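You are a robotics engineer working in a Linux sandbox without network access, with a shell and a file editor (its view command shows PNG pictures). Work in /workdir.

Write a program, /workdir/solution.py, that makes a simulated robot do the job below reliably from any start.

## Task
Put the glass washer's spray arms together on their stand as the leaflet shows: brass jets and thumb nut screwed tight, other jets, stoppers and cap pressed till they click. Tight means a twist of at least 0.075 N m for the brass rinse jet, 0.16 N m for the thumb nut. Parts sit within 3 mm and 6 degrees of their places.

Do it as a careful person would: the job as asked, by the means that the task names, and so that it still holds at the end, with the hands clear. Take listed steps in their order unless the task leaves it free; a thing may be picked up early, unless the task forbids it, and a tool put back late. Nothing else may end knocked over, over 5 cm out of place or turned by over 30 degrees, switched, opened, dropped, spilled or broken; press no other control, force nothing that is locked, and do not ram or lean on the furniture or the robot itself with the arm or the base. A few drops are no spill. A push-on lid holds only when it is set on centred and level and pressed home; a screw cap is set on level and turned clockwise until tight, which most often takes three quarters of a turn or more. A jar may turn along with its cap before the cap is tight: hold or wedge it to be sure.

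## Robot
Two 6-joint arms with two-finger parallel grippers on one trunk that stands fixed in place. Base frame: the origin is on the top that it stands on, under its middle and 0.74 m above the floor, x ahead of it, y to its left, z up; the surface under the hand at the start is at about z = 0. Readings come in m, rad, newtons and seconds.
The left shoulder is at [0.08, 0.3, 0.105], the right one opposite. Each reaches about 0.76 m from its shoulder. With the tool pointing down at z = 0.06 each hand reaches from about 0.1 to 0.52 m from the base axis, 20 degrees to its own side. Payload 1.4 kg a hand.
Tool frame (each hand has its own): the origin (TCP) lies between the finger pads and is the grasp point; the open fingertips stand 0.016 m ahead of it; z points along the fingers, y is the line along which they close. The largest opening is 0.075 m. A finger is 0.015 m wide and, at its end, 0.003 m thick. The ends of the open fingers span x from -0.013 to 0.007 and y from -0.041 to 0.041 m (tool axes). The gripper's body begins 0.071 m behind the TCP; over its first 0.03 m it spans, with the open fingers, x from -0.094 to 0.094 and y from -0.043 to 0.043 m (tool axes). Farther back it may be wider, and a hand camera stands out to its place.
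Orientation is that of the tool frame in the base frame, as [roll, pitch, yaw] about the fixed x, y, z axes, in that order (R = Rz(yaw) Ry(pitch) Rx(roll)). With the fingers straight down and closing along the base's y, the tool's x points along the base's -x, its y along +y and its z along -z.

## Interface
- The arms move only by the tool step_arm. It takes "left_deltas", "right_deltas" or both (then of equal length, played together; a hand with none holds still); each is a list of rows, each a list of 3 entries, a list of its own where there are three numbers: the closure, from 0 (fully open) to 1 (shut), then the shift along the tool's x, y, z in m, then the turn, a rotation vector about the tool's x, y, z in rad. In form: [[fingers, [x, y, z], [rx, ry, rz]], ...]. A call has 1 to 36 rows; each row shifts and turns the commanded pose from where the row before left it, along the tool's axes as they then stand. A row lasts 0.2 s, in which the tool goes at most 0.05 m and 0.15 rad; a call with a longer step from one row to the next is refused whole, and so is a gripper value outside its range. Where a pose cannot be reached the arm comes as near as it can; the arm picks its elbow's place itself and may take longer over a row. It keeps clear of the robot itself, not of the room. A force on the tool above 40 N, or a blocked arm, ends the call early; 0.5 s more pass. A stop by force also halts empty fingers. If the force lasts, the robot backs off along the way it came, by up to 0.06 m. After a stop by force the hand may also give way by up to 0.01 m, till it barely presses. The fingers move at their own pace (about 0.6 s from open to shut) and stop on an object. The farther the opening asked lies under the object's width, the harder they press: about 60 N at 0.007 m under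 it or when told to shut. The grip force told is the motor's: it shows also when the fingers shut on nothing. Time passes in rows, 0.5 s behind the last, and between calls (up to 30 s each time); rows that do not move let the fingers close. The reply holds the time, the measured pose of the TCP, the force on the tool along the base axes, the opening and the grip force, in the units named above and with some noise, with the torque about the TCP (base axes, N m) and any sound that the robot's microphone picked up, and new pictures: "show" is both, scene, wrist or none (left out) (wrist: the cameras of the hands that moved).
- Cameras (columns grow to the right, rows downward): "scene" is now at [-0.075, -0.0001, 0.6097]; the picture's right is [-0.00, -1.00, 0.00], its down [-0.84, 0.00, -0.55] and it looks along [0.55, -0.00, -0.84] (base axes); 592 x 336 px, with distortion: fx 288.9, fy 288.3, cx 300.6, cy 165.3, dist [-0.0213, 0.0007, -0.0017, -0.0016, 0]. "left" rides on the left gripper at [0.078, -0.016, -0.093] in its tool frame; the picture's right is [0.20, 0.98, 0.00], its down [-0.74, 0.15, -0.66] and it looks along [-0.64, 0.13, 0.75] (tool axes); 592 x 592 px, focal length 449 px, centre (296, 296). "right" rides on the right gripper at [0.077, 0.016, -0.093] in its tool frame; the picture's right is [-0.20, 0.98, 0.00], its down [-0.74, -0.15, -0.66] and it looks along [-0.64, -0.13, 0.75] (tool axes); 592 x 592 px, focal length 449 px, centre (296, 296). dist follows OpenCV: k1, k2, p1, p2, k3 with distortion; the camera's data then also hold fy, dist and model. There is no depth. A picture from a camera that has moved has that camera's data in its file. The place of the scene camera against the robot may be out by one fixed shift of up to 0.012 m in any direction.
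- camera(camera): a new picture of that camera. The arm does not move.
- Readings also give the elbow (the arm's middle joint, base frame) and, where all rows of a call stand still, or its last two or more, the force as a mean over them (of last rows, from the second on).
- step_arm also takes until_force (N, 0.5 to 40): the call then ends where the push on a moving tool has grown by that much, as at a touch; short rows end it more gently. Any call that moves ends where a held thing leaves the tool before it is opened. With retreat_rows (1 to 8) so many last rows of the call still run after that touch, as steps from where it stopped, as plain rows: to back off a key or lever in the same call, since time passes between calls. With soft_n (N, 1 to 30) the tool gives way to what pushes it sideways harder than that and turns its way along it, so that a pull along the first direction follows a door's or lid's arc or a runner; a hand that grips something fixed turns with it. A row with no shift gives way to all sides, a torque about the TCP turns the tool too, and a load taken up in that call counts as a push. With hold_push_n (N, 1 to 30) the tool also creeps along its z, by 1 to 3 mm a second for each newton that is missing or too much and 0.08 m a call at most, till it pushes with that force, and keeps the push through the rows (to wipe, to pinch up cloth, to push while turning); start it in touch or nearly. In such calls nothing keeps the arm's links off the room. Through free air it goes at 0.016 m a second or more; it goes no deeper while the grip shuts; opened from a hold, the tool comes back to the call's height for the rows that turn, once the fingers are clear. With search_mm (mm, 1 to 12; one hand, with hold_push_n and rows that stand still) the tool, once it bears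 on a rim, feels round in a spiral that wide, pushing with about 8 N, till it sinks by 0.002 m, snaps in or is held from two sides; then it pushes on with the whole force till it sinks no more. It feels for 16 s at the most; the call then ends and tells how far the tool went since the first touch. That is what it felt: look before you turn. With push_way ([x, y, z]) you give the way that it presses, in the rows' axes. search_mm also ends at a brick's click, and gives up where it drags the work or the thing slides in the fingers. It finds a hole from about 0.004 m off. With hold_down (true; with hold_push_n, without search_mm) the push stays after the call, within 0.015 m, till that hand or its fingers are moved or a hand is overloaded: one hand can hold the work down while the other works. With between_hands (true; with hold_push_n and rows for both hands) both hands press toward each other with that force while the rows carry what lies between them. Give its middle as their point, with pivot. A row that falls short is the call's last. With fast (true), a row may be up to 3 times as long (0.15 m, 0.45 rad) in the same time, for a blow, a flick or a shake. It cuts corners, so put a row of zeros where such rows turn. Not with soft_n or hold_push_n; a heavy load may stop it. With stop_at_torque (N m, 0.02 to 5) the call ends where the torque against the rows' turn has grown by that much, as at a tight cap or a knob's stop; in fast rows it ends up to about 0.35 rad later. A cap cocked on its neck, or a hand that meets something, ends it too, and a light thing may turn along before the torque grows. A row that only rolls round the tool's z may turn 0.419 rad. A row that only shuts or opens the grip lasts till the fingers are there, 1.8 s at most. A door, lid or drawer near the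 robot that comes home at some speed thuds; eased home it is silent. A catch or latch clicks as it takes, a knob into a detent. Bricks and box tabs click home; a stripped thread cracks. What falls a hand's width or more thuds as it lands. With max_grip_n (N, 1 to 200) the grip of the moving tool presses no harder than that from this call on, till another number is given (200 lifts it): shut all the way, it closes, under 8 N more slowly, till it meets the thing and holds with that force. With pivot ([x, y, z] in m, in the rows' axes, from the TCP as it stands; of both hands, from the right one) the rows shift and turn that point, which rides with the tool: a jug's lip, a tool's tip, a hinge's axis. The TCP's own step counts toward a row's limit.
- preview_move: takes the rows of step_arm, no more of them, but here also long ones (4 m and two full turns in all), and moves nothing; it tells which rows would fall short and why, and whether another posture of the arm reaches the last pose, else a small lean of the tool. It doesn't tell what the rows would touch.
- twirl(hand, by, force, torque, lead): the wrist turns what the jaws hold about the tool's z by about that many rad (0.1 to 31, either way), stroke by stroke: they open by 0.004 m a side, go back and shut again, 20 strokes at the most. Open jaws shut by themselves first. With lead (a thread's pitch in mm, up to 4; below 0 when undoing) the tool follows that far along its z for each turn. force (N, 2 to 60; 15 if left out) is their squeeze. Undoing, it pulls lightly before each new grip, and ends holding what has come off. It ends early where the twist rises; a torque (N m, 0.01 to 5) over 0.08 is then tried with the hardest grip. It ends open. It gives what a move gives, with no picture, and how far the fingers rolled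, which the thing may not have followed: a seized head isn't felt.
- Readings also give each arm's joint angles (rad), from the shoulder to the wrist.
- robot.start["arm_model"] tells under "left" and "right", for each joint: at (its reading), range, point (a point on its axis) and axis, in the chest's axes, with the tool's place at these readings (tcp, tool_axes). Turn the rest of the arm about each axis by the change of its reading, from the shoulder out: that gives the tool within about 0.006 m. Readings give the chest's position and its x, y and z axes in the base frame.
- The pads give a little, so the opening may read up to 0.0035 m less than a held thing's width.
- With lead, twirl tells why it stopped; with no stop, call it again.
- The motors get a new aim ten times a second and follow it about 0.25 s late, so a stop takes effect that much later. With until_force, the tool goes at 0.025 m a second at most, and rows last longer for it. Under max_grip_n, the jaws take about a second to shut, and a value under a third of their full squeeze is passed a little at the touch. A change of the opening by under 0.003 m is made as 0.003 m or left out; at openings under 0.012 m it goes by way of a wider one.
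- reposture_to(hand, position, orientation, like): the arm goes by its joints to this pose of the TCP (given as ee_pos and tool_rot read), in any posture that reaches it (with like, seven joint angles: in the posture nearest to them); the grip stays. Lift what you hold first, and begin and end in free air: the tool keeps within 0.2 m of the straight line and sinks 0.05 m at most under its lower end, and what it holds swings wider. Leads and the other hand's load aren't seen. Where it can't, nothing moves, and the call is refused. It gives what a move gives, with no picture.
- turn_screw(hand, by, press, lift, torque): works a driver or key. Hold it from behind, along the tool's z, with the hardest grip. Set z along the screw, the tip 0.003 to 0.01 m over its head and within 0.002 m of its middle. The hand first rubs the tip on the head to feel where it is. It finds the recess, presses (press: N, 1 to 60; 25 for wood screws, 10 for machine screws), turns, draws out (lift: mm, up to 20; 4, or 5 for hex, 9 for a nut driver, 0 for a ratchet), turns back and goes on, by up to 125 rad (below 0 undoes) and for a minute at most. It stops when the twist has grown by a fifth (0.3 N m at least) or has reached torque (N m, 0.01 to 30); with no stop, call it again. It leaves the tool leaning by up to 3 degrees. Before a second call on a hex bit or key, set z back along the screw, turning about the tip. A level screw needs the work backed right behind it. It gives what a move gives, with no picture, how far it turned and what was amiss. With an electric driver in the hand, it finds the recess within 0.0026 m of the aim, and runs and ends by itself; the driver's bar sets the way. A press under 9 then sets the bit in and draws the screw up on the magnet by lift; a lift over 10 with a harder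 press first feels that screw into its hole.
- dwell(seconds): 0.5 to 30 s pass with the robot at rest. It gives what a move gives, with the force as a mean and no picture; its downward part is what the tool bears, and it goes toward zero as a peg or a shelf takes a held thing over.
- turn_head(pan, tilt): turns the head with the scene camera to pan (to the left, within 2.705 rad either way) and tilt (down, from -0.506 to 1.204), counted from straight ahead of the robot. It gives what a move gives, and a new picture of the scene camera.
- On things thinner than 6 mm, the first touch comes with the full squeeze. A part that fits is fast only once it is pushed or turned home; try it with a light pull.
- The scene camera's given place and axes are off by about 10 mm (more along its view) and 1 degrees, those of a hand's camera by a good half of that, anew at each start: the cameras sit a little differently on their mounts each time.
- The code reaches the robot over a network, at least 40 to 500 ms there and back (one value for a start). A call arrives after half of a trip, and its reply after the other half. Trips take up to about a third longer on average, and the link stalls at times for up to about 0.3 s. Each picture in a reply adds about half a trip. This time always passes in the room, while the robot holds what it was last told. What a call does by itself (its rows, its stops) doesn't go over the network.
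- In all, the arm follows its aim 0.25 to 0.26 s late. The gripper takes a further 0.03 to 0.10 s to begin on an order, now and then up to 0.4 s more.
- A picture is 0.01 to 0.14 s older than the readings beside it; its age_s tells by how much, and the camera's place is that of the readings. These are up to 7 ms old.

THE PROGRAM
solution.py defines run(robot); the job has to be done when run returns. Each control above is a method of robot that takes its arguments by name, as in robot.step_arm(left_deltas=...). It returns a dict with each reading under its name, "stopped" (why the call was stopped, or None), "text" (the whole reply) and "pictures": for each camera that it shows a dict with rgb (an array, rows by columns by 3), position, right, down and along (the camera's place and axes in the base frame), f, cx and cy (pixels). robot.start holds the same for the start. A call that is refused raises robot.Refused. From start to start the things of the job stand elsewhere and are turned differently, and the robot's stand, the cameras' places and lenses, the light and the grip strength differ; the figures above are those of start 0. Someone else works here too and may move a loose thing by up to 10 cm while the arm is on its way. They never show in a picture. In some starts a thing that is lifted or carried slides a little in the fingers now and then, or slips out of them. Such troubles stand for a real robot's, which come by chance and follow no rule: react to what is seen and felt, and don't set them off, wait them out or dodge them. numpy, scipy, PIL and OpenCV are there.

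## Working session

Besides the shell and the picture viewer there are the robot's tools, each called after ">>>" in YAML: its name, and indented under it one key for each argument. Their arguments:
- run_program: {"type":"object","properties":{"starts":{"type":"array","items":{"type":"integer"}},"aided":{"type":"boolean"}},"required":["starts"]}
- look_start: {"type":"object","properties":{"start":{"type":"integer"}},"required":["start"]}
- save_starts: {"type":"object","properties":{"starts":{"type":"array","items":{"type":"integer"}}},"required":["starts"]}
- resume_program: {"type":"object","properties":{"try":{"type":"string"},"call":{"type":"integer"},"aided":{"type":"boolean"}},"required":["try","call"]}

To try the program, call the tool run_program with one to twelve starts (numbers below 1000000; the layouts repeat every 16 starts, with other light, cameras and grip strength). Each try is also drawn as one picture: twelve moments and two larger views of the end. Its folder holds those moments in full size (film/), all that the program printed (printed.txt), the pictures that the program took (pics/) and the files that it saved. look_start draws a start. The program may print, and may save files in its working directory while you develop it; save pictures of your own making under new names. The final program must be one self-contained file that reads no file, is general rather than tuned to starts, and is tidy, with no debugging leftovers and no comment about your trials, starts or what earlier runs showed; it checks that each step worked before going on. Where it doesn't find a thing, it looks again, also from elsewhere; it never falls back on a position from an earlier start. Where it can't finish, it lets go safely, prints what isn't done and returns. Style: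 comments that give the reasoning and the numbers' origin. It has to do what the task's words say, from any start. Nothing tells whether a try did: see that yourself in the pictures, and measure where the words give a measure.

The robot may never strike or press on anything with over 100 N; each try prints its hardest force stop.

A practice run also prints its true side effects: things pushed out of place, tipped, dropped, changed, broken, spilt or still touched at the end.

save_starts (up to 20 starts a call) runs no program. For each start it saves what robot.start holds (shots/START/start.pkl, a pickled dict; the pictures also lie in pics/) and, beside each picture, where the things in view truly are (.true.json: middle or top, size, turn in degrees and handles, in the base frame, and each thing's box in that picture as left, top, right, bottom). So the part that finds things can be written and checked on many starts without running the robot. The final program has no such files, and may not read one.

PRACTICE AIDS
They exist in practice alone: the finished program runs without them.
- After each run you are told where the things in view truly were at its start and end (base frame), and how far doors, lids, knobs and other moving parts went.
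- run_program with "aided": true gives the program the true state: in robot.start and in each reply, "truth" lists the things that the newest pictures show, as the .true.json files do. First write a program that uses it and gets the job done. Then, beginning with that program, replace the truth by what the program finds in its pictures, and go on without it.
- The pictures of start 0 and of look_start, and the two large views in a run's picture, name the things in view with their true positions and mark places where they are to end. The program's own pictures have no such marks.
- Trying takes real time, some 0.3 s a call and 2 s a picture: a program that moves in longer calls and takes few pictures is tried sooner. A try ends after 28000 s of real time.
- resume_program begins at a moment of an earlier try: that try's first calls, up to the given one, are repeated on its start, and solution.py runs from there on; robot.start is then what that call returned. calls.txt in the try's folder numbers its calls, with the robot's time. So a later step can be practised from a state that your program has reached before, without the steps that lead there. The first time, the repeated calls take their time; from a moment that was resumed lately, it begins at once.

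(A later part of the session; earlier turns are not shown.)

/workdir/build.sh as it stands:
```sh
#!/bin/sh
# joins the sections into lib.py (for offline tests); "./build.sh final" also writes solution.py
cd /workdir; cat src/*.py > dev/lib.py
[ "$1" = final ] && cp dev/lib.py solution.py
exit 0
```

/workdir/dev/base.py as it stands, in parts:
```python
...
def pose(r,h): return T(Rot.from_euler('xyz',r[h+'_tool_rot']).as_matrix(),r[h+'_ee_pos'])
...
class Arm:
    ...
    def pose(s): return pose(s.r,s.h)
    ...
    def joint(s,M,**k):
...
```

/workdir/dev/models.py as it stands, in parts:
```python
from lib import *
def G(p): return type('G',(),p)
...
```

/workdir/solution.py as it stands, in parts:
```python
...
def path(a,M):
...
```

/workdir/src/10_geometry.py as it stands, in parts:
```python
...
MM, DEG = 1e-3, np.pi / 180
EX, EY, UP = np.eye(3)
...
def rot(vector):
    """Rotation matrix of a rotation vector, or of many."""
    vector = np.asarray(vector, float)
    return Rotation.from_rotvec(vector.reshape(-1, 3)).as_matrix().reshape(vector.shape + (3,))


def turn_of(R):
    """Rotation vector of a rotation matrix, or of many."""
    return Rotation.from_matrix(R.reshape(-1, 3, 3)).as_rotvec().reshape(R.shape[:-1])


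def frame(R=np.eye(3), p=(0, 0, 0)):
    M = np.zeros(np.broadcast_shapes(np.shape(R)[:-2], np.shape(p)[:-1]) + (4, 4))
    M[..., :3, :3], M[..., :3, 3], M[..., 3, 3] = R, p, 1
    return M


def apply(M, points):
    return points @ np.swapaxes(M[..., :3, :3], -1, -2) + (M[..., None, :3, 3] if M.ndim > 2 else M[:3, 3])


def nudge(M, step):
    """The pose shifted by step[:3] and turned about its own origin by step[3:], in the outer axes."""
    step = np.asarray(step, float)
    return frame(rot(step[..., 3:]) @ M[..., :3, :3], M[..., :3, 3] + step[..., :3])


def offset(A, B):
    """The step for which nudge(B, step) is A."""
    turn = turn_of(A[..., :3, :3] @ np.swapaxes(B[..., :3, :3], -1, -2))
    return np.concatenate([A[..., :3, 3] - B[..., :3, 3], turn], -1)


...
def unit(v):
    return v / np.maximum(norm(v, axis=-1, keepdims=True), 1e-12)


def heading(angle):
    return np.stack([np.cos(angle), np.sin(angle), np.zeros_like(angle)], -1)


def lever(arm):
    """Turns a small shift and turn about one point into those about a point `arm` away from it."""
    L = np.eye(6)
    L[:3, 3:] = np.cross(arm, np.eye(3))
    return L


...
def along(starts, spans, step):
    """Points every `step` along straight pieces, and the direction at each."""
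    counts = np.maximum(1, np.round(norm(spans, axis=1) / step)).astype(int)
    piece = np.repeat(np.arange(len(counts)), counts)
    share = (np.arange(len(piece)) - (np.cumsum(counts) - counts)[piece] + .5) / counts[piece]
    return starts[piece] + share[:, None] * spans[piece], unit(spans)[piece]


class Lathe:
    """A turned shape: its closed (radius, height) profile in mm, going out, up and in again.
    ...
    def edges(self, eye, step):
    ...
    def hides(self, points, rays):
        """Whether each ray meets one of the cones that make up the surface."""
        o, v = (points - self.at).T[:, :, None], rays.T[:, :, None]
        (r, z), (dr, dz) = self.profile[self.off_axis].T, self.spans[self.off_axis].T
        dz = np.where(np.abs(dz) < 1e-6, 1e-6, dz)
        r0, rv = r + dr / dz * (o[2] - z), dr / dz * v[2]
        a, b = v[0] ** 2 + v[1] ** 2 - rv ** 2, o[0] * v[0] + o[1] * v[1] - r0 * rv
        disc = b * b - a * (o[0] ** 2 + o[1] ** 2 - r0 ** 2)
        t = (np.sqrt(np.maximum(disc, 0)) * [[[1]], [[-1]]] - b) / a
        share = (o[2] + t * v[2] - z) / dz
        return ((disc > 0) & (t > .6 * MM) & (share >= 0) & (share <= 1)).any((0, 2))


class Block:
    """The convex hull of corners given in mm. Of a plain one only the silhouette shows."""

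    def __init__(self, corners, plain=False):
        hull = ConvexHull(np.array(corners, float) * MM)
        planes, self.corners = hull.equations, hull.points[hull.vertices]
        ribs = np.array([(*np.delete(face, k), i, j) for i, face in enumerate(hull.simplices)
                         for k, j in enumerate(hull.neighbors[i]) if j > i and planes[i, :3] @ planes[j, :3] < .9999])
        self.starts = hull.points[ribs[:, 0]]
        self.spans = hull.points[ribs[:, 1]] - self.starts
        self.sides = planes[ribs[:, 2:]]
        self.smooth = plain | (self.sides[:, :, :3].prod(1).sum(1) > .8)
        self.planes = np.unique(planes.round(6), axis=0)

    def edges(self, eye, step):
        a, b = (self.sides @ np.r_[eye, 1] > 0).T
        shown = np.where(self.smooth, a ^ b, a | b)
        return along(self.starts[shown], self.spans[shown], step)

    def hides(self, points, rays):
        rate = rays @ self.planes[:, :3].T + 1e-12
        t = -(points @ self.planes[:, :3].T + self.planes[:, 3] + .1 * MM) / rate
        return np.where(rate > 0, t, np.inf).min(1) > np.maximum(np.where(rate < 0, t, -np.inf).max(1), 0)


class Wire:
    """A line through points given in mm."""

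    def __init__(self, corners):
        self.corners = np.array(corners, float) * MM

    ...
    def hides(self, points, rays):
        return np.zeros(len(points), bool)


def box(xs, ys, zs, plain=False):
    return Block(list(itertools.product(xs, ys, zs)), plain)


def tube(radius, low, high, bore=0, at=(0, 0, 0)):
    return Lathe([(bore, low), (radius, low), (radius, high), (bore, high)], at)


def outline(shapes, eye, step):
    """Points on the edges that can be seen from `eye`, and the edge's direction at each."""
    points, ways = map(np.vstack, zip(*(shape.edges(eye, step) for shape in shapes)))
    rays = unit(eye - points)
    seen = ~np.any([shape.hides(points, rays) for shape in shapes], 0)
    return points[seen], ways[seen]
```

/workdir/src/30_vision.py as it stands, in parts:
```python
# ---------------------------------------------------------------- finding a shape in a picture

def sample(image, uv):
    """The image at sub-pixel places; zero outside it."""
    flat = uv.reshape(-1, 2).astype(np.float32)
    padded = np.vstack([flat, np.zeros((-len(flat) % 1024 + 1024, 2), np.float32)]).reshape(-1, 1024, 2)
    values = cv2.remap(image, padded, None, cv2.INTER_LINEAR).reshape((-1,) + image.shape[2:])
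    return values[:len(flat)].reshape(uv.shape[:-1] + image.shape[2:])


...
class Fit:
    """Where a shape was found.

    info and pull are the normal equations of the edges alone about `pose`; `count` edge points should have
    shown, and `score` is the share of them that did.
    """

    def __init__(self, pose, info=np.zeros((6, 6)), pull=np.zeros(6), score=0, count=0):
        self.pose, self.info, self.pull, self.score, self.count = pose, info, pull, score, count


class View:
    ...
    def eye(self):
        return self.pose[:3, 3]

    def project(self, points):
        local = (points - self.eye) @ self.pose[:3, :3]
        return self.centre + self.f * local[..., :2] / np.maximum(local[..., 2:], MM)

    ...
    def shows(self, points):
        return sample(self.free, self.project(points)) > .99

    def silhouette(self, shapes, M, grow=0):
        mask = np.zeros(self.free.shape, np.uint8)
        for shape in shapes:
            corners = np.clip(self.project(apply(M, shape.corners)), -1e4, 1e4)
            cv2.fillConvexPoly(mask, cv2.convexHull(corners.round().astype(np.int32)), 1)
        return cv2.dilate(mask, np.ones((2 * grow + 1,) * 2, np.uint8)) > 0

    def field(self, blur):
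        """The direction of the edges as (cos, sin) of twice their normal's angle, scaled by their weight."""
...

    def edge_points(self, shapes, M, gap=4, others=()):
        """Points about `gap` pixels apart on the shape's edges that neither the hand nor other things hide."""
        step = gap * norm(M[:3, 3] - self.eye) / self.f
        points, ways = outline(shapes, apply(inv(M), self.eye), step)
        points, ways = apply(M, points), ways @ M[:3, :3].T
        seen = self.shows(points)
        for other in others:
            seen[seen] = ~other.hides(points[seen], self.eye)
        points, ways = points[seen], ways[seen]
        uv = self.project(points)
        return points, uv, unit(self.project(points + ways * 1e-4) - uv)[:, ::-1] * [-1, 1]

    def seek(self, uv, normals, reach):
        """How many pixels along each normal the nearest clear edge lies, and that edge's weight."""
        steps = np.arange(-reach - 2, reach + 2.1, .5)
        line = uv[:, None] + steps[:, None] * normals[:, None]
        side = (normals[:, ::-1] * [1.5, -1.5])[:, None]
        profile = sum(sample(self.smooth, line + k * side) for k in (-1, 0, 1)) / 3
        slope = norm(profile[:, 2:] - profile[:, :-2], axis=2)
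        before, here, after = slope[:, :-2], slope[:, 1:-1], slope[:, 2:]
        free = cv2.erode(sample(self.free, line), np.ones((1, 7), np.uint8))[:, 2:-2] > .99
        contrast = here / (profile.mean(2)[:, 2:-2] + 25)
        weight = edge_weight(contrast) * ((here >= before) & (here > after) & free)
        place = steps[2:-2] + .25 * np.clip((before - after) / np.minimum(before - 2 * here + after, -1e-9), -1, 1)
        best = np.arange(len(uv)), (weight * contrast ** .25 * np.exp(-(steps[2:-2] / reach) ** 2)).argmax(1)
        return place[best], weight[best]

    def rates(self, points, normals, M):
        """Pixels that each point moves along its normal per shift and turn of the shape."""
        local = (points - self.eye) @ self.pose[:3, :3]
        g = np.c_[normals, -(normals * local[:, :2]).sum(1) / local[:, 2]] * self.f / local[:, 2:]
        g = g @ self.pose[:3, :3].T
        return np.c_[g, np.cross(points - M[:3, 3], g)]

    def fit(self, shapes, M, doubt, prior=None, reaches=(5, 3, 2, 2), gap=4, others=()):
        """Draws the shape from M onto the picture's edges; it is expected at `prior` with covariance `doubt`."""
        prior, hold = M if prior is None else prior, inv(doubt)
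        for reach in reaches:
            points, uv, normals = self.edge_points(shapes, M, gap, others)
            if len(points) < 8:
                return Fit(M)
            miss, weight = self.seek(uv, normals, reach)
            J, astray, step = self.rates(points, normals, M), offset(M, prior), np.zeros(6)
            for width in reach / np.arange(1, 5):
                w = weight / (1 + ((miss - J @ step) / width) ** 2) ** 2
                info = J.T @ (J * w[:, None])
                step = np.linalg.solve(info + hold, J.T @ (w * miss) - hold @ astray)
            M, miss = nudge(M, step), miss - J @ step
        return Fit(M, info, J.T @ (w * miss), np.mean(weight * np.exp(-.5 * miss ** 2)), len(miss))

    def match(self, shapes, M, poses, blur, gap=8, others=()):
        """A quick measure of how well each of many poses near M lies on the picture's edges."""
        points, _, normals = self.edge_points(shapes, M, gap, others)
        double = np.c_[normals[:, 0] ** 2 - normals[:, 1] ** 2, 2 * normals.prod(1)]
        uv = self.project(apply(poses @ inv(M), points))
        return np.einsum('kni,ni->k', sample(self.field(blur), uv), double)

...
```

View /workdir/tmp/m2.png

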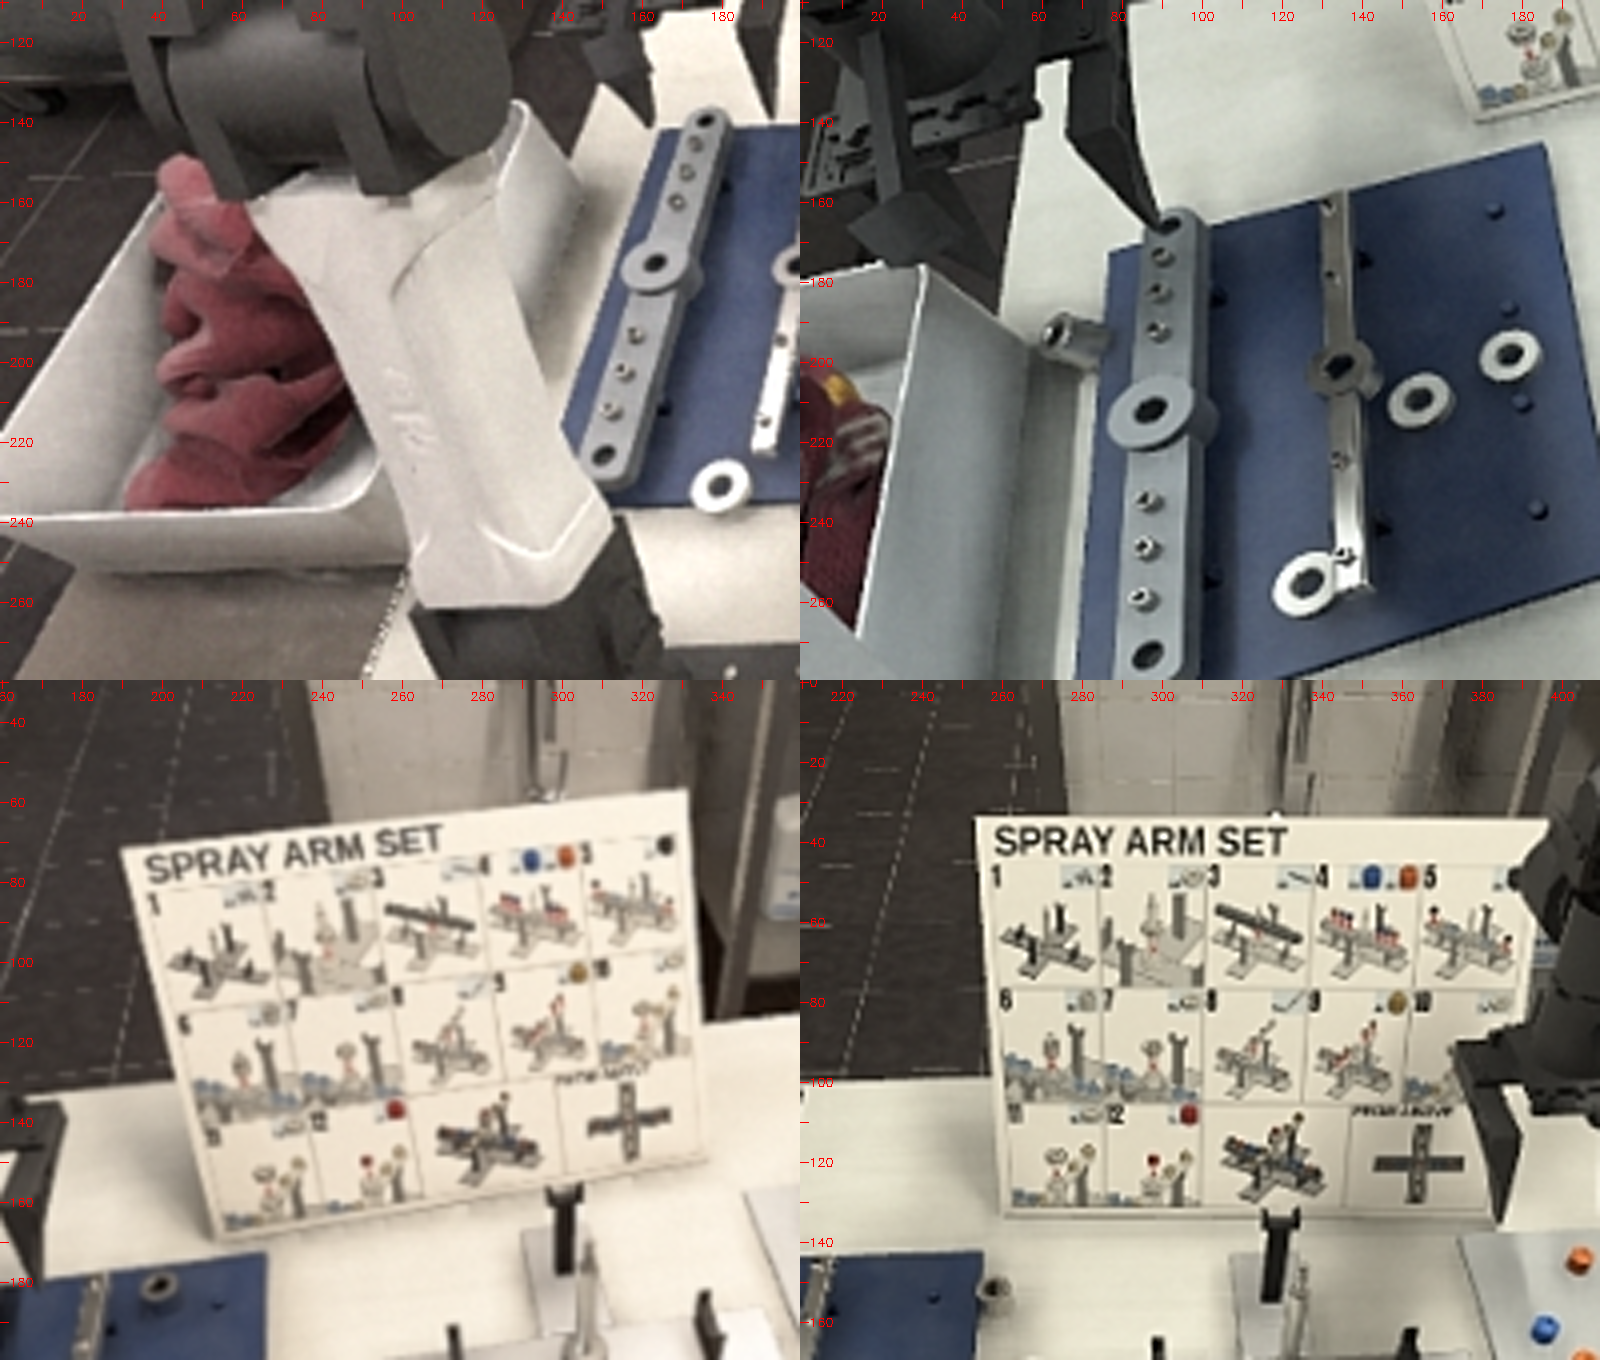

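```bash
cd /workdir && python3 - <<'E'
import re
s=open('src/10_geometry.py').read()
s=s.replace('''        return ((disc > 0) & (t > .6 * MM) & (share >= 0) & (share <= 1)).any((0, 2))
''','''        return ((disc > 0) & (t > .6 * MM) & (share >= 0) & (share <= 1)).any((0, 2))

    def dots(self, step):
        return np.vstack([r * heading(np.linspace(0, 2 * np.pi, int(7 * r / step) + 2)[1:]) + z * UP
                          for r, z in along(self.profile, self.spans, step / 2)[0]]) + self.at
''')
s=s.replace('''        self.planes = np.unique(planes.round(6), axis=0)
''','''        self.planes, self.faces = np.unique(planes.round(6), axis=0), hull.points[hull.simplices]
''')
s=s.replace('''        return np.where(rate > 0, t, np.inf).min(1) > np.maximum(np.where(rate < 0, t, -np.inf).max(1), 0)
''','''        return np.where(rate > 0, t, np.inf).min(1) > np.maximum(np.where(rate < 0, t, -np.inf).max(1), 0)

    def dots(self, step):
        a, b, c = self.faces.transpose(1, 0, 2)
        faces = np.repeat(self.faces, (norm(np.cross(b - a, c - a), axis=1) / step ** 2 / 3).astype(int), 0)
        inner = np.einsum('nk,nki->ni', np.random.default_rng(0).dirichlet([1, 1, 1], len(faces)), faces)
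        return np.vstack([self.corners, along(self.starts, self.spans, step)[0], inner])
''')
s=s.replace('''        return np.zeros(len(points), bool)
''','''        return np.zeros(len(points), bool)

    def dots(self, step):
        return self.edges(None, step)[0]
''')
s=s[:s.index('def outline(')]+'''class Body:
    """Several shapes as one. `dots` are points about `step` apart on its surface."""

    def __init__(self, shapes, step=3.5 * MM):
        self.shapes, self.corners = shapes, np.vstack([shape.corners for shape in shapes])
        self.middles = np.array([shape.corners.mean(0) for shape in shapes])
        self.radii = np.array([norm(shape.corners - m, axis=1).max() for shape, m in zip(shapes, self.middles)])
        self.middle = (self.corners.min(0) + self.corners.max(0)) / 2
        self.radius = norm(self.corners - self.middle, axis=1).max()
        dots = np.vstack([shape.dots(step) for shape in shapes])
        self.dots = dots[np.unique((dots / step).round(), axis=0, return_index=True)[1]]

    def hides(self, points, eye):
        rays, hidden = unit(eye - points), np.zeros(len(points), bool)
        apart = self.middles[:, None] - points
        near = (apart ** 2).sum(2) - np.maximum((apart * rays).sum(2), 0) ** 2 < self.radii[:, None] ** 2
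        for shape, some in zip(self.shapes, near):
            if some.any():
                hidden[some] |= shape.hides(points[some], rays[some])
        return hidden

    def outline(self, eye, step):
        """Points on the edges that can be seen from `eye`, and the edge's direction at each."""
        points, ways = map(np.vstack, zip(*(shape.edges(eye, step) for shape in self.shapes)))
        seen = ~self.hides(points, eye)
        return points[seen], ways[seen]


class Thing:
    """A body at a pose."""

    def __init__(self, kind, pose):
        self.kind, self.pose = kind, pose

    @property
    def middle(self):
        return apply(self.pose, self.kind.middle)

    def hides(self, points, eye):
        back = inv(self.pose)
        return self.kind.hides(apply(back, points), apply(back, eye))


'''
open('src/10_geometry.py','w').write(s)
s=open('src/30_vision.py').read()
s=s.replace('''    def silhouette(self, shapes, M, grow=0):
        mask = np.zeros(self.free.shape, np.uint8)
        for shape in shapes:
            corners = np.clip(self.project(apply(M, shape.corners)), -1e4, 1e4)
            cv2.fillConvexPoly(mask, cv2.convexHull(corners.round().astype(np.int32)), 1)
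''','''    def silhouette(self, things, grow=0):
        mask = np.zeros(self.free.shape, np.uint8)
        for thing in things:
            for shape in thing.kind.shapes:
                corners = apply(thing.pose, shape.corners)
                corners = self.project(corners[(corners - self.eye) @ self.pose[:3, 2] > 10 * MM])
                if len(corners):
                    cv2.fillConvexPoly(mask, cv2.convexHull(corners.round().astype(np.int32)), 1)
''')
a=s.index('    def edge_points');b=s.index('    def seek')
s=s[:a]+'''    def edges(self, body, M, gap, others):
        """Points about `gap` pixels apart on the edges that neither the hand nor other things hide."""
        step = gap * norm(apply(M, body.middle) - self.eye) / self.f
        points, ways = body.outline(apply(inv(M), self.eye), step)
        placed = apply(M, points)
        seen = self.shows(placed)
        for other in others:
            seen[seen] = ~other.hides(placed[seen], self.eye)
        return points[seen], ways[seen]

    def draw(self, points, ways, M):
        """Where a body's edge points lie in the room and in the picture, and their normals in the picture."""
        placed = apply(M, points)
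        uv = self.project(placed)
        return placed, uv, unit(self.project(apply(M, points + ways * 1e-4)) - uv)[..., ::-1] * [-1, 1]

'''+s[b:]
s=s.replace('def fit(self, shapes,','def fit(self, body,').replace("points, uv, normals = self.edge_points(shapes, M, gap, others)","points, uv, normals = self.draw(*self.edges(body, M, gap, others), M)").replace('Draws the shape','Draws the body').replace('turn of the shape','turn of the body').replace('a shape was found','a body was found').replace('finding a shape','finding a body')
s=s[:s.index('    def match')]+'''    def match(self, points, ways, poses, blur):
        """A quick measure of how many of these edge points lie on the picture's edges, for many poses."""
        _, uv, normals = self.draw(points, ways, poses)
        found, (u, v) = sample(self.field(blur), uv), np.moveaxis(normals, -1, 0)
        return (found[..., 0] * (u * u - v * v) + found[..., 1] * 2 * u * v).sum(-1)

    def find(self, body, prior, doubt, gap=4, others=()):
        """Like fit, for any doubt: random poses are first bred towards the edges, from blurred to sharp."""
        points, ways = self.edges(body, prior, gap, others)
        if len(points) < 8:
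            return Fit(prior)
        points, ways = points[::1 + len(points) // 120], ways[::1 + len(points) // 120]
        J = self.rates(*self.draw(points, ways, prior)[::2], prior)
        mean, cover, hold, rng = np.zeros(6), doubt, inv(doubt), np.random.default_rng(0)
        for _ in range(5):
            blur = np.sqrt(((J @ cover) * J).sum(1).mean()) / 3
            if blur < .8:
                break
            steps = rng.multivariate_normal(mean, 1.5 * cover, int(np.clip(200 * blur, 200, 1500)), method='eigh')
            merit = self.match(points, ways, nudge(prior, steps), min(round(blur), 6))
            best = steps[np.argsort(((steps @ hold) * steps).sum(1) / 10 - merit)[:len(steps) // 100 + 10]]
            mean, cover = best[:6].mean(0), np.cov(best.T) + .02 * cover
        return self.fit(body, nudge(prior, mean), doubt, prior, gap=gap, others=others)


'''
open('src/30_vision.py','w').write(s)
E
cp dev/lib.py dev/lib0.py; sed -i 's/^from lib import/from lib0 import/' dev/models.py
cat > src/20_things.py <<'E'
# ---------------------------------------------------------------- the things, in mm as measured in close pictures

class Part(Body):
    """A kind of part. Its origin is the middle of its underside and z is its axis.

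    width is what the fingers span, grips are the heights on the axis where the pads may take it, and colour
    is its hue as the logarithms of red and of blue over green.
    """

    def __init__(self, name, shapes, width, grips, colour=(0, 0)):
        super().__init__(shapes)
        self.name, self.width, self.grips, self.colour = name, width * MM, np.array(grips) * MM, np.array(colour)
        self.height = self.corners[:, 2].max()
        self.hull = box(*zip(self.corners.min(0) / MM, self.corners.max(0) / MM))


def collar(radius, height):
    """A piece that goes on the spindle, with its chamfered bore."""
    return Lathe([(8.3, 0), (radius, 0), (radius, height), (8.3, height), (7.45, height - .85), (7.45, .85)],
                 smooth=(0, 3))


def spray_arm(hub, length, width, rounding, bevel, top, nipple, nipples):
    """The shapes of an arm along x; length and width are halves, nipple is (radius, top)."""
    plan = [(15, width)] + [(length - rounding * (1 - np.sin(a)), width - rounding * (1 - np.cos(a)))
                            for a in np.arange(4) * 30 * DEG]
    levels = (bevel, 3), (0, 3 + bevel), (0, top - bevel), (bevel, top)
    r, z = nipple
    shapes = [collar(*hub)]
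    for end in 1, -1:
        shapes.append(Block([(end * (x - inset), side * (y - inset), level)
                             for x, y in plan for side in (1, -1) for inset, level in levels], plain=True))
        shapes += [Lathe([(0, top), (r, top), (r, z - 1.4), (r - 1.4, z), (r / 2, z), (0, z)], (end * x, 0, 0), (1, 2))
                   for x in nipples]
    return shapes


def fork(across, outer, inner, seat, top, at):
    """The two tapered ears of one of the stand's forks, `at` from the spindle; they part along x or along y."""
    ear = (inner, seat), (outer, seat), (outer, top), (outer - 1, top), (inner, top - 5)
    return [Block([((side * u, at + d) if across == 'x' else (at + d, side * u)) + (z,)
                   for u, z in ear for d in (-4.6, 4.6)], plain=True) for side in (1, -1)]


def stand_shapes():
    """The low forks lie on x and the tall ones on y."""
    shapes = [box((-145, 145), (-28, 28), (0, 8)),
              Lathe([(0, 8), (15.5, 8), (15.5, 26.4), (7, 26.4), (7, 122.2), (5.5, 123.7), (3.9, 123.7), (3.9, 147),
                     (2.9, 148), (0, 148)])]
    for end in 1, -1:
        low, tall = end * 92.2 + np.array([-4.6, 4.6]), end * 85.3 + np.array([-4.6, 4.6])
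        shapes += [box((-27, 27), (end * 28, end * 135), (0, 8)), box(low, (-20.2, 20.2), (8, 38.3), True),
                   box((-7.5, 7.5), tall, (8, 91.9), True), box((-13.2, 13.2), tall, (91.9, 96.8), True)]
        shapes += fork('y', 20.2, 16, 38.3, 49.6, end * 92.2) + fork('x', 13.2, 9, 96.8, 107.6, end * 85.3)
    return shapes


def arm_board_shapes():
    """Four pegs, and two cradles for each arm."""
    shapes = [tube(4.9, 8, 13.4, at=(x, -95.3, 0)) for x in (101, 25, -40, -105)]
    for x, (y, half) in itertools.product((-88.5, 88.5), ((80.5, 19.2), (-10, 12.4))):
        shapes.append(box((x - 3.4, x + 3.4), (y - half, y + half), (8, 19.7), True))
        shapes += [box((x - 3.4, x + 3.4), (y + side * half, y + side * (half - 2.6)), (19.7, 25), True)
                   for side in (1, -1)]
    return shapes


def rounded(half_x, half_y, radius, z):
    turn = np.arange(4) * 30 * DEG
    quarter = np.c_[half_x - radius * (1 - np.cos(turn)), half_y - radius * (1 - np.sin(turn)), np.full(4, z)]
    half = np.vstack([quarter, quarter[::-1] * [-1, 1, 1]])
    return np.vstack([half, half * [-1, -1, 1], half[:1]])


JET_SHAPES = [Lathe([(0, 9), (5.2, 9), (5.2, 0), (9, 0), (9, 13.6), (1.9, 16.8), (0, 16.8)])]
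BLUE_JET = Part('blue jet', JET_SHAPES, 18, (7.5, 9.5), (-.7, .5))
ORANGE_JET = Part('orange jet', JET_SHAPES, 18, (7.5, 9.5), (.6, -.9))
CAP = Part('red cap', [Lathe([(0, 9), (4.5, 9), (4.5, 0), (9, 0), (9, 12.5), (6.25, 14.8), (0, 16)], smooth=(5,))],
           18, (7.5, 9.5), (1.2, 0))
STOPPER = Part('stopper', [Lathe([(0, 0), (4.5, 0), (5.9, 1.4), (5.9, 9), (11, 9), (11, 20), (9.5, 21.5), (0, 21.5)],
                                 smooth=(2,))], 22, (13.5, 16.5, 18))
BRASS_JET = Part('brass jet', [Block([9.8 * heading(a) + z * UP for a in np.arange(6) * 60 * DEG for z in (0, 10.9)]),
                               Lathe([(0, 10.9), (7.7, 10.9), (7.7, 14), (4, 18), (1, 18), (1, 14), (0, 14)],
                                     smooth=(2,)),
                               Lathe([(0, 0), (4.5, 0), (4.5, .1), (0, .1)])], 17, (7.5, 9), (.2, -.7))
RING = Part('ring', [collar(16, 8.8)], 32, (7, 8.5))
SLEEVE = Part('sleeve', [collar(13.55, 22)], 27, (8, 11, 14))
NUT = Part('thumb nut', [Lathe([(5.2, 0), (16.4, 0), (16.4, 14), (5.2, 14), (4.2, 13), (4.2, 1)], smooth=(0, 3))],
           33, (7.5, 9.5))
WASH_NIPPLES, RINSE_NIPPLES, END_HOLE = (52.3, 78.5, 104.7), (58.5, 114.1), 130.6
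WASH_ARM = Part('wash arm', spray_arm((21, 25.4), 145.3, 15, 13.7, 1, 17.6, (4.9, 26.9), WASH_NIPPLES)
                + [Wire(6.7 * heading(np.arange(19) * 20 * DEG) + [x, 0, 17.6]) for x in (END_HOLE, -END_HOLE)],
                42, (12, 17, 21))
RINSE_ARM = Part('rinse arm', spray_arm((16.9, 18.6), 128.4, 7.6, 3, 2.2, 16.8, (3.95, 24.8), RINSE_NIPPLES),
                 34, (9, 12, 15))
STAND = Body(stand_shapes())
BOARD_HALF, BOARD_TOP = np.array([.15, .13]), 8 * MM
BOARD = box((-150, 150), (-130, 130), (0, 8), True)
ARM_FIXTURES = Body(arm_board_shapes())
JET_FIXTURES = Body([tube(10.4, 8, 18.5, 6.7, (-104.8, y, 0)) for y in (30.2, 90.4)])
ARM_BOARD, JET_BOARD = (Body([BOARD] + fixtures.shapes, 20 * MM) for fixtures in (ARM_FIXTURES, JET_FIXTURES))
TUB = Body([Block(np.vstack([rounded(145, 110, 20, 85), rounded(130, 97, 20, 0)]))], 10 * MM)
LEAFLET = Body([Block([(x + d, y, z) for x, z in ((0, 2), (134, 265)) for y in (-210, 210) for d in (0, 2)])], 12 * MM)

# A finger in the tool's axes, with y counted from its pad. It is flat towards +x and flares out towards -x.
FINGER = [[(x, y, z) for xs, thick, z in levels for x in xs for y in (0, thick)] for levels in (
    (((-4, 7), 2.8, 16), ((-30, 7), 7.6, -11)), (((-30, 7), 7.6, -11), ((-62, 7), 22, -45)),
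    (((-90, 7), 24, -45), ((-90, 7), 24, -67)))]
FINGERS = [Body([Block(np.array(piece) * [1, side, 1]) for piece in FINGER], 20 * MM) for side in (1, -1)]
FINGER_BACK = [(7, 0, 16), (-3.96, 0, 16), (-16.57, .11, 2.42), (-51.83, 2.49, -36)]
FINGER_SIDE = [(7, 0, 16), (7, 2.8, 16), (7, 7.58, -11.16), (7, 23.28, -49)]
RAIL = box((-89, 7), (-44, 44), (-86, -58))
MOTOR = Block([31 * heading(a) + [-44, 0, z] for a in np.arange(8) * 45 * DEG for z in (-86, -205)])


E
cat > src/40_chain.py <<'E'
# ---------------------------------------------------------------- an arm's joints

JOINTS = [0, 1, 3, 4, 5, 6]  # the third of the seven readings is a joint that these arms don't have


def angle_about(axis, a, b):
    """The turn about the axis that takes a towards b."""
    return np.arctan2(np.cross(a, b) @ axis, (a * b).sum(-1) - (a @ axis) * (b @ axis))


class Chain:
    """An upright joint, three parallel ones, and two whose axes cross in the wrist."""

    def __init__(self, start, hand):
        model, chest = start['arm_model'][hand], np.array(start['chest position'])
        self.at, self.range = (np.array(model[key])[JOINTS] for key in ('at', 'range'))
        self.points, self.axes = np.array(model['point'])[JOINTS] + chest, unit(np.array(model['axis'])[JOINTS])
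        self.rest = frame(rot(turn_of(np.array(model['tool_axes']).T)), model['tcp'] + chest)
        self.twists = frame(np.cross(np.eye(3), self.axes[:, None]), np.cross(self.points, self.axes))
        self.twists[:, 3, 3] = 0
        self.wrist = self.points[5] + self.axes[5] * ((self.points[4] - self.points[5]) @ self.axes[5])

    def turns(self, q):
        d = (q - self.at)[..., None, None]
        return np.moveaxis(np.eye(4) + np.sin(d) * self.twists + (1 - np.cos(d)) * (self.twists @ self.twists), -3, 0)

    def tool(self, q, bends=(np.eye(4),) * 7):
        """The tool's pose; bends are small displacements before each joint and before the tool."""
        M = bends[6] @ self.rest
        for bend, turn in zip(bends[5::-1], self.turns(q)[::-1]):
            M = bend @ turn @ M
        return M

    def rates(self, q):
        """How the tool moves per displacement before each joint and before the tool, and per turn of each joint."""
        links = [np.eye(4), *itertools.accumulate(self.turns(q), np.matmul)]
        tcp = apply(links[6], self.rest[:3, 3])
        per_bend = np.array([lever(tcp - apply(link, point)) @ np.kron(np.eye(2), link[:3, :3])
                             for link, point in zip(links, [*self.points, self.rest[:3, 3]])])
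        return per_bend, np.einsum('jab,jb->aj', per_bend[:6, :, 3:], self.axes)

    def joints(self, M):
        """The joint angles for one tool pose or for many; not a number where the arm is too short."""
        (up, across, _, _, sway, roll), (foot, shoulder, elbow, knuckle) = self.axes, self.points[:4]
        move = M @ inv(self.rest)
        wrist = move[..., :3, :3] @ self.wrist + move[..., :3, 3]
        d0 = angle_about(up, np.cross(across, UP), wrist - foot)
        back = rot(-d0[..., None] * up)
        R, wrist = back @ move[..., :3, :3], (back @ (wrist - foot)[..., None])[..., 0] + foot
        lean = angle_about(sway, across, roll)
        d4 = np.sign(lean) * np.arccos(np.clip(R @ roll @ across, -1, 1)) - lean
        pitch = angle_about(across, rot(d4[..., None] * sway) @ roll, R @ roll)
        d5 = angle_about(roll, (rot(pitch[..., None] * across) @ sway)[..., None, :] @ R, sway)[..., 0]
        reach = wrist - rot(pitch[..., None] * across) @ (self.wrist - knuckle) - shoulder
        upper, fore = elbow - shoulder, knuckle - elbow
        cosine = ((reach ** 2).sum(-1) - upper @ upper - fore @ fore) / (2 * norm(upper) * norm(fore))
        d2 = np.arccos(np.where(np.abs(cosine) < 1, cosine, np.nan)) - angle_about(across, upper, fore)
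        d1 = angle_about(across, upper + rot(np.nan_to_num(d2)[..., None] * across) @ fore, reach)
        q = self.at + np.stack([d0, d1, d2, pitch - d1 - d2, d4, d5], -1)
        middle = self.range.mean(1)
        return (q - middle + np.pi) % (2 * np.pi) - np.pi + middle

    def slack(self, q):
        """How far the nearest joint is from its stop; below zero where the pose is out of reach."""
        return np.nan_to_num(np.minimum(q - self.range[:, 0], self.range[:, 1] - q).min(-1), nan=-1)


E
./build.sh; cat > tmp/t.py <<'E'
import sys,pickle,time;sys.path.insert(0,'dev')
t=time.time()
from lib import *
print(time.time()-t,{n:len(b.dots) for n,b in list(globals().items()) if isinstance(b,Body)})
for st in (0,3,9):
  s=pickle.load(open(f'shots/{st}/start.pkl','rb'))
  for h in('left','right'):
    c=Chain(s,h);q=c.at+np.random.default_rng(0).uniform(-1,1,(2000,6))*[1,.4,.5,.8,.9,1.5]
    t=time.time();M=c.tool(q);q2=c.joints(M);t=time.time()-t
    ok=c.slack(q)>0;print(np.nanmax(np.abs(q2-q)[ok],0).round(4),np.nanmedian(np.abs(offset(c.tool(np.nan_to_num(q2)),M)),0).round(5),round(t,3),c.joints(M[0]).shape)
E
python3 tmp/t.py
```

```text
0.782724142074585 {'BLUE_JET': 135, 'ORANGE_JET': 135, 'CAP': 125, 'STOPPER': 139, 'BRASS_JET': 105, 'RING': 212, 'SLEEVE': 256, 'NUT': 286, 'WASH_ARM': 1829, 'RINSE_ARM': 1155, 'STAND': 4754, 'ARM_FIXTURES': 489, 'JET_FIXTURES': 236, 'ARM_BOARD': 210, 'JET_BOARD': 183, 'TUB': 1120, 'LEAFLET': 788}
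[0. 0. 0. 0. 0. 0.] [0. 0. 0. 0. 0. 0.] 0.012 (6,)
[0.0001 0.0001 0.0002 0.0002 0.     0.0001] [0.e+00 0.e+00 2.e-05 0.e+00 0.e+00 0.e+00] 0.009 (6,)
[0.0001 0.0002 0.0003 0.0003 0.0001 0.0001] [1.e-05 1.e-05 2.e-05 0.e+00 0.e+00 0.e+00] 0.015 (6,)
[0.0001 0.0001 0.0002 0.0001 0.0001 0.0001] [2.e-05 1.e-05 1.e-05 0.e+00 0.e+00 0.e+00] 0.014 (6,)
[0.0002 0.0001 0.0002 0.0001 0.0002 0.0002] [2.e-05 4.e-05 1.e-05 0.e+00 0.e+00 0.e+00] 0.014 (6,)
[0.0002 0.0001 0.0002 0.0001 0.0002 0.0002] [2.e-05 4.e-05 1.e-05 0.e+00 0.e+00 0.e+00] 0.012 (6,)
```

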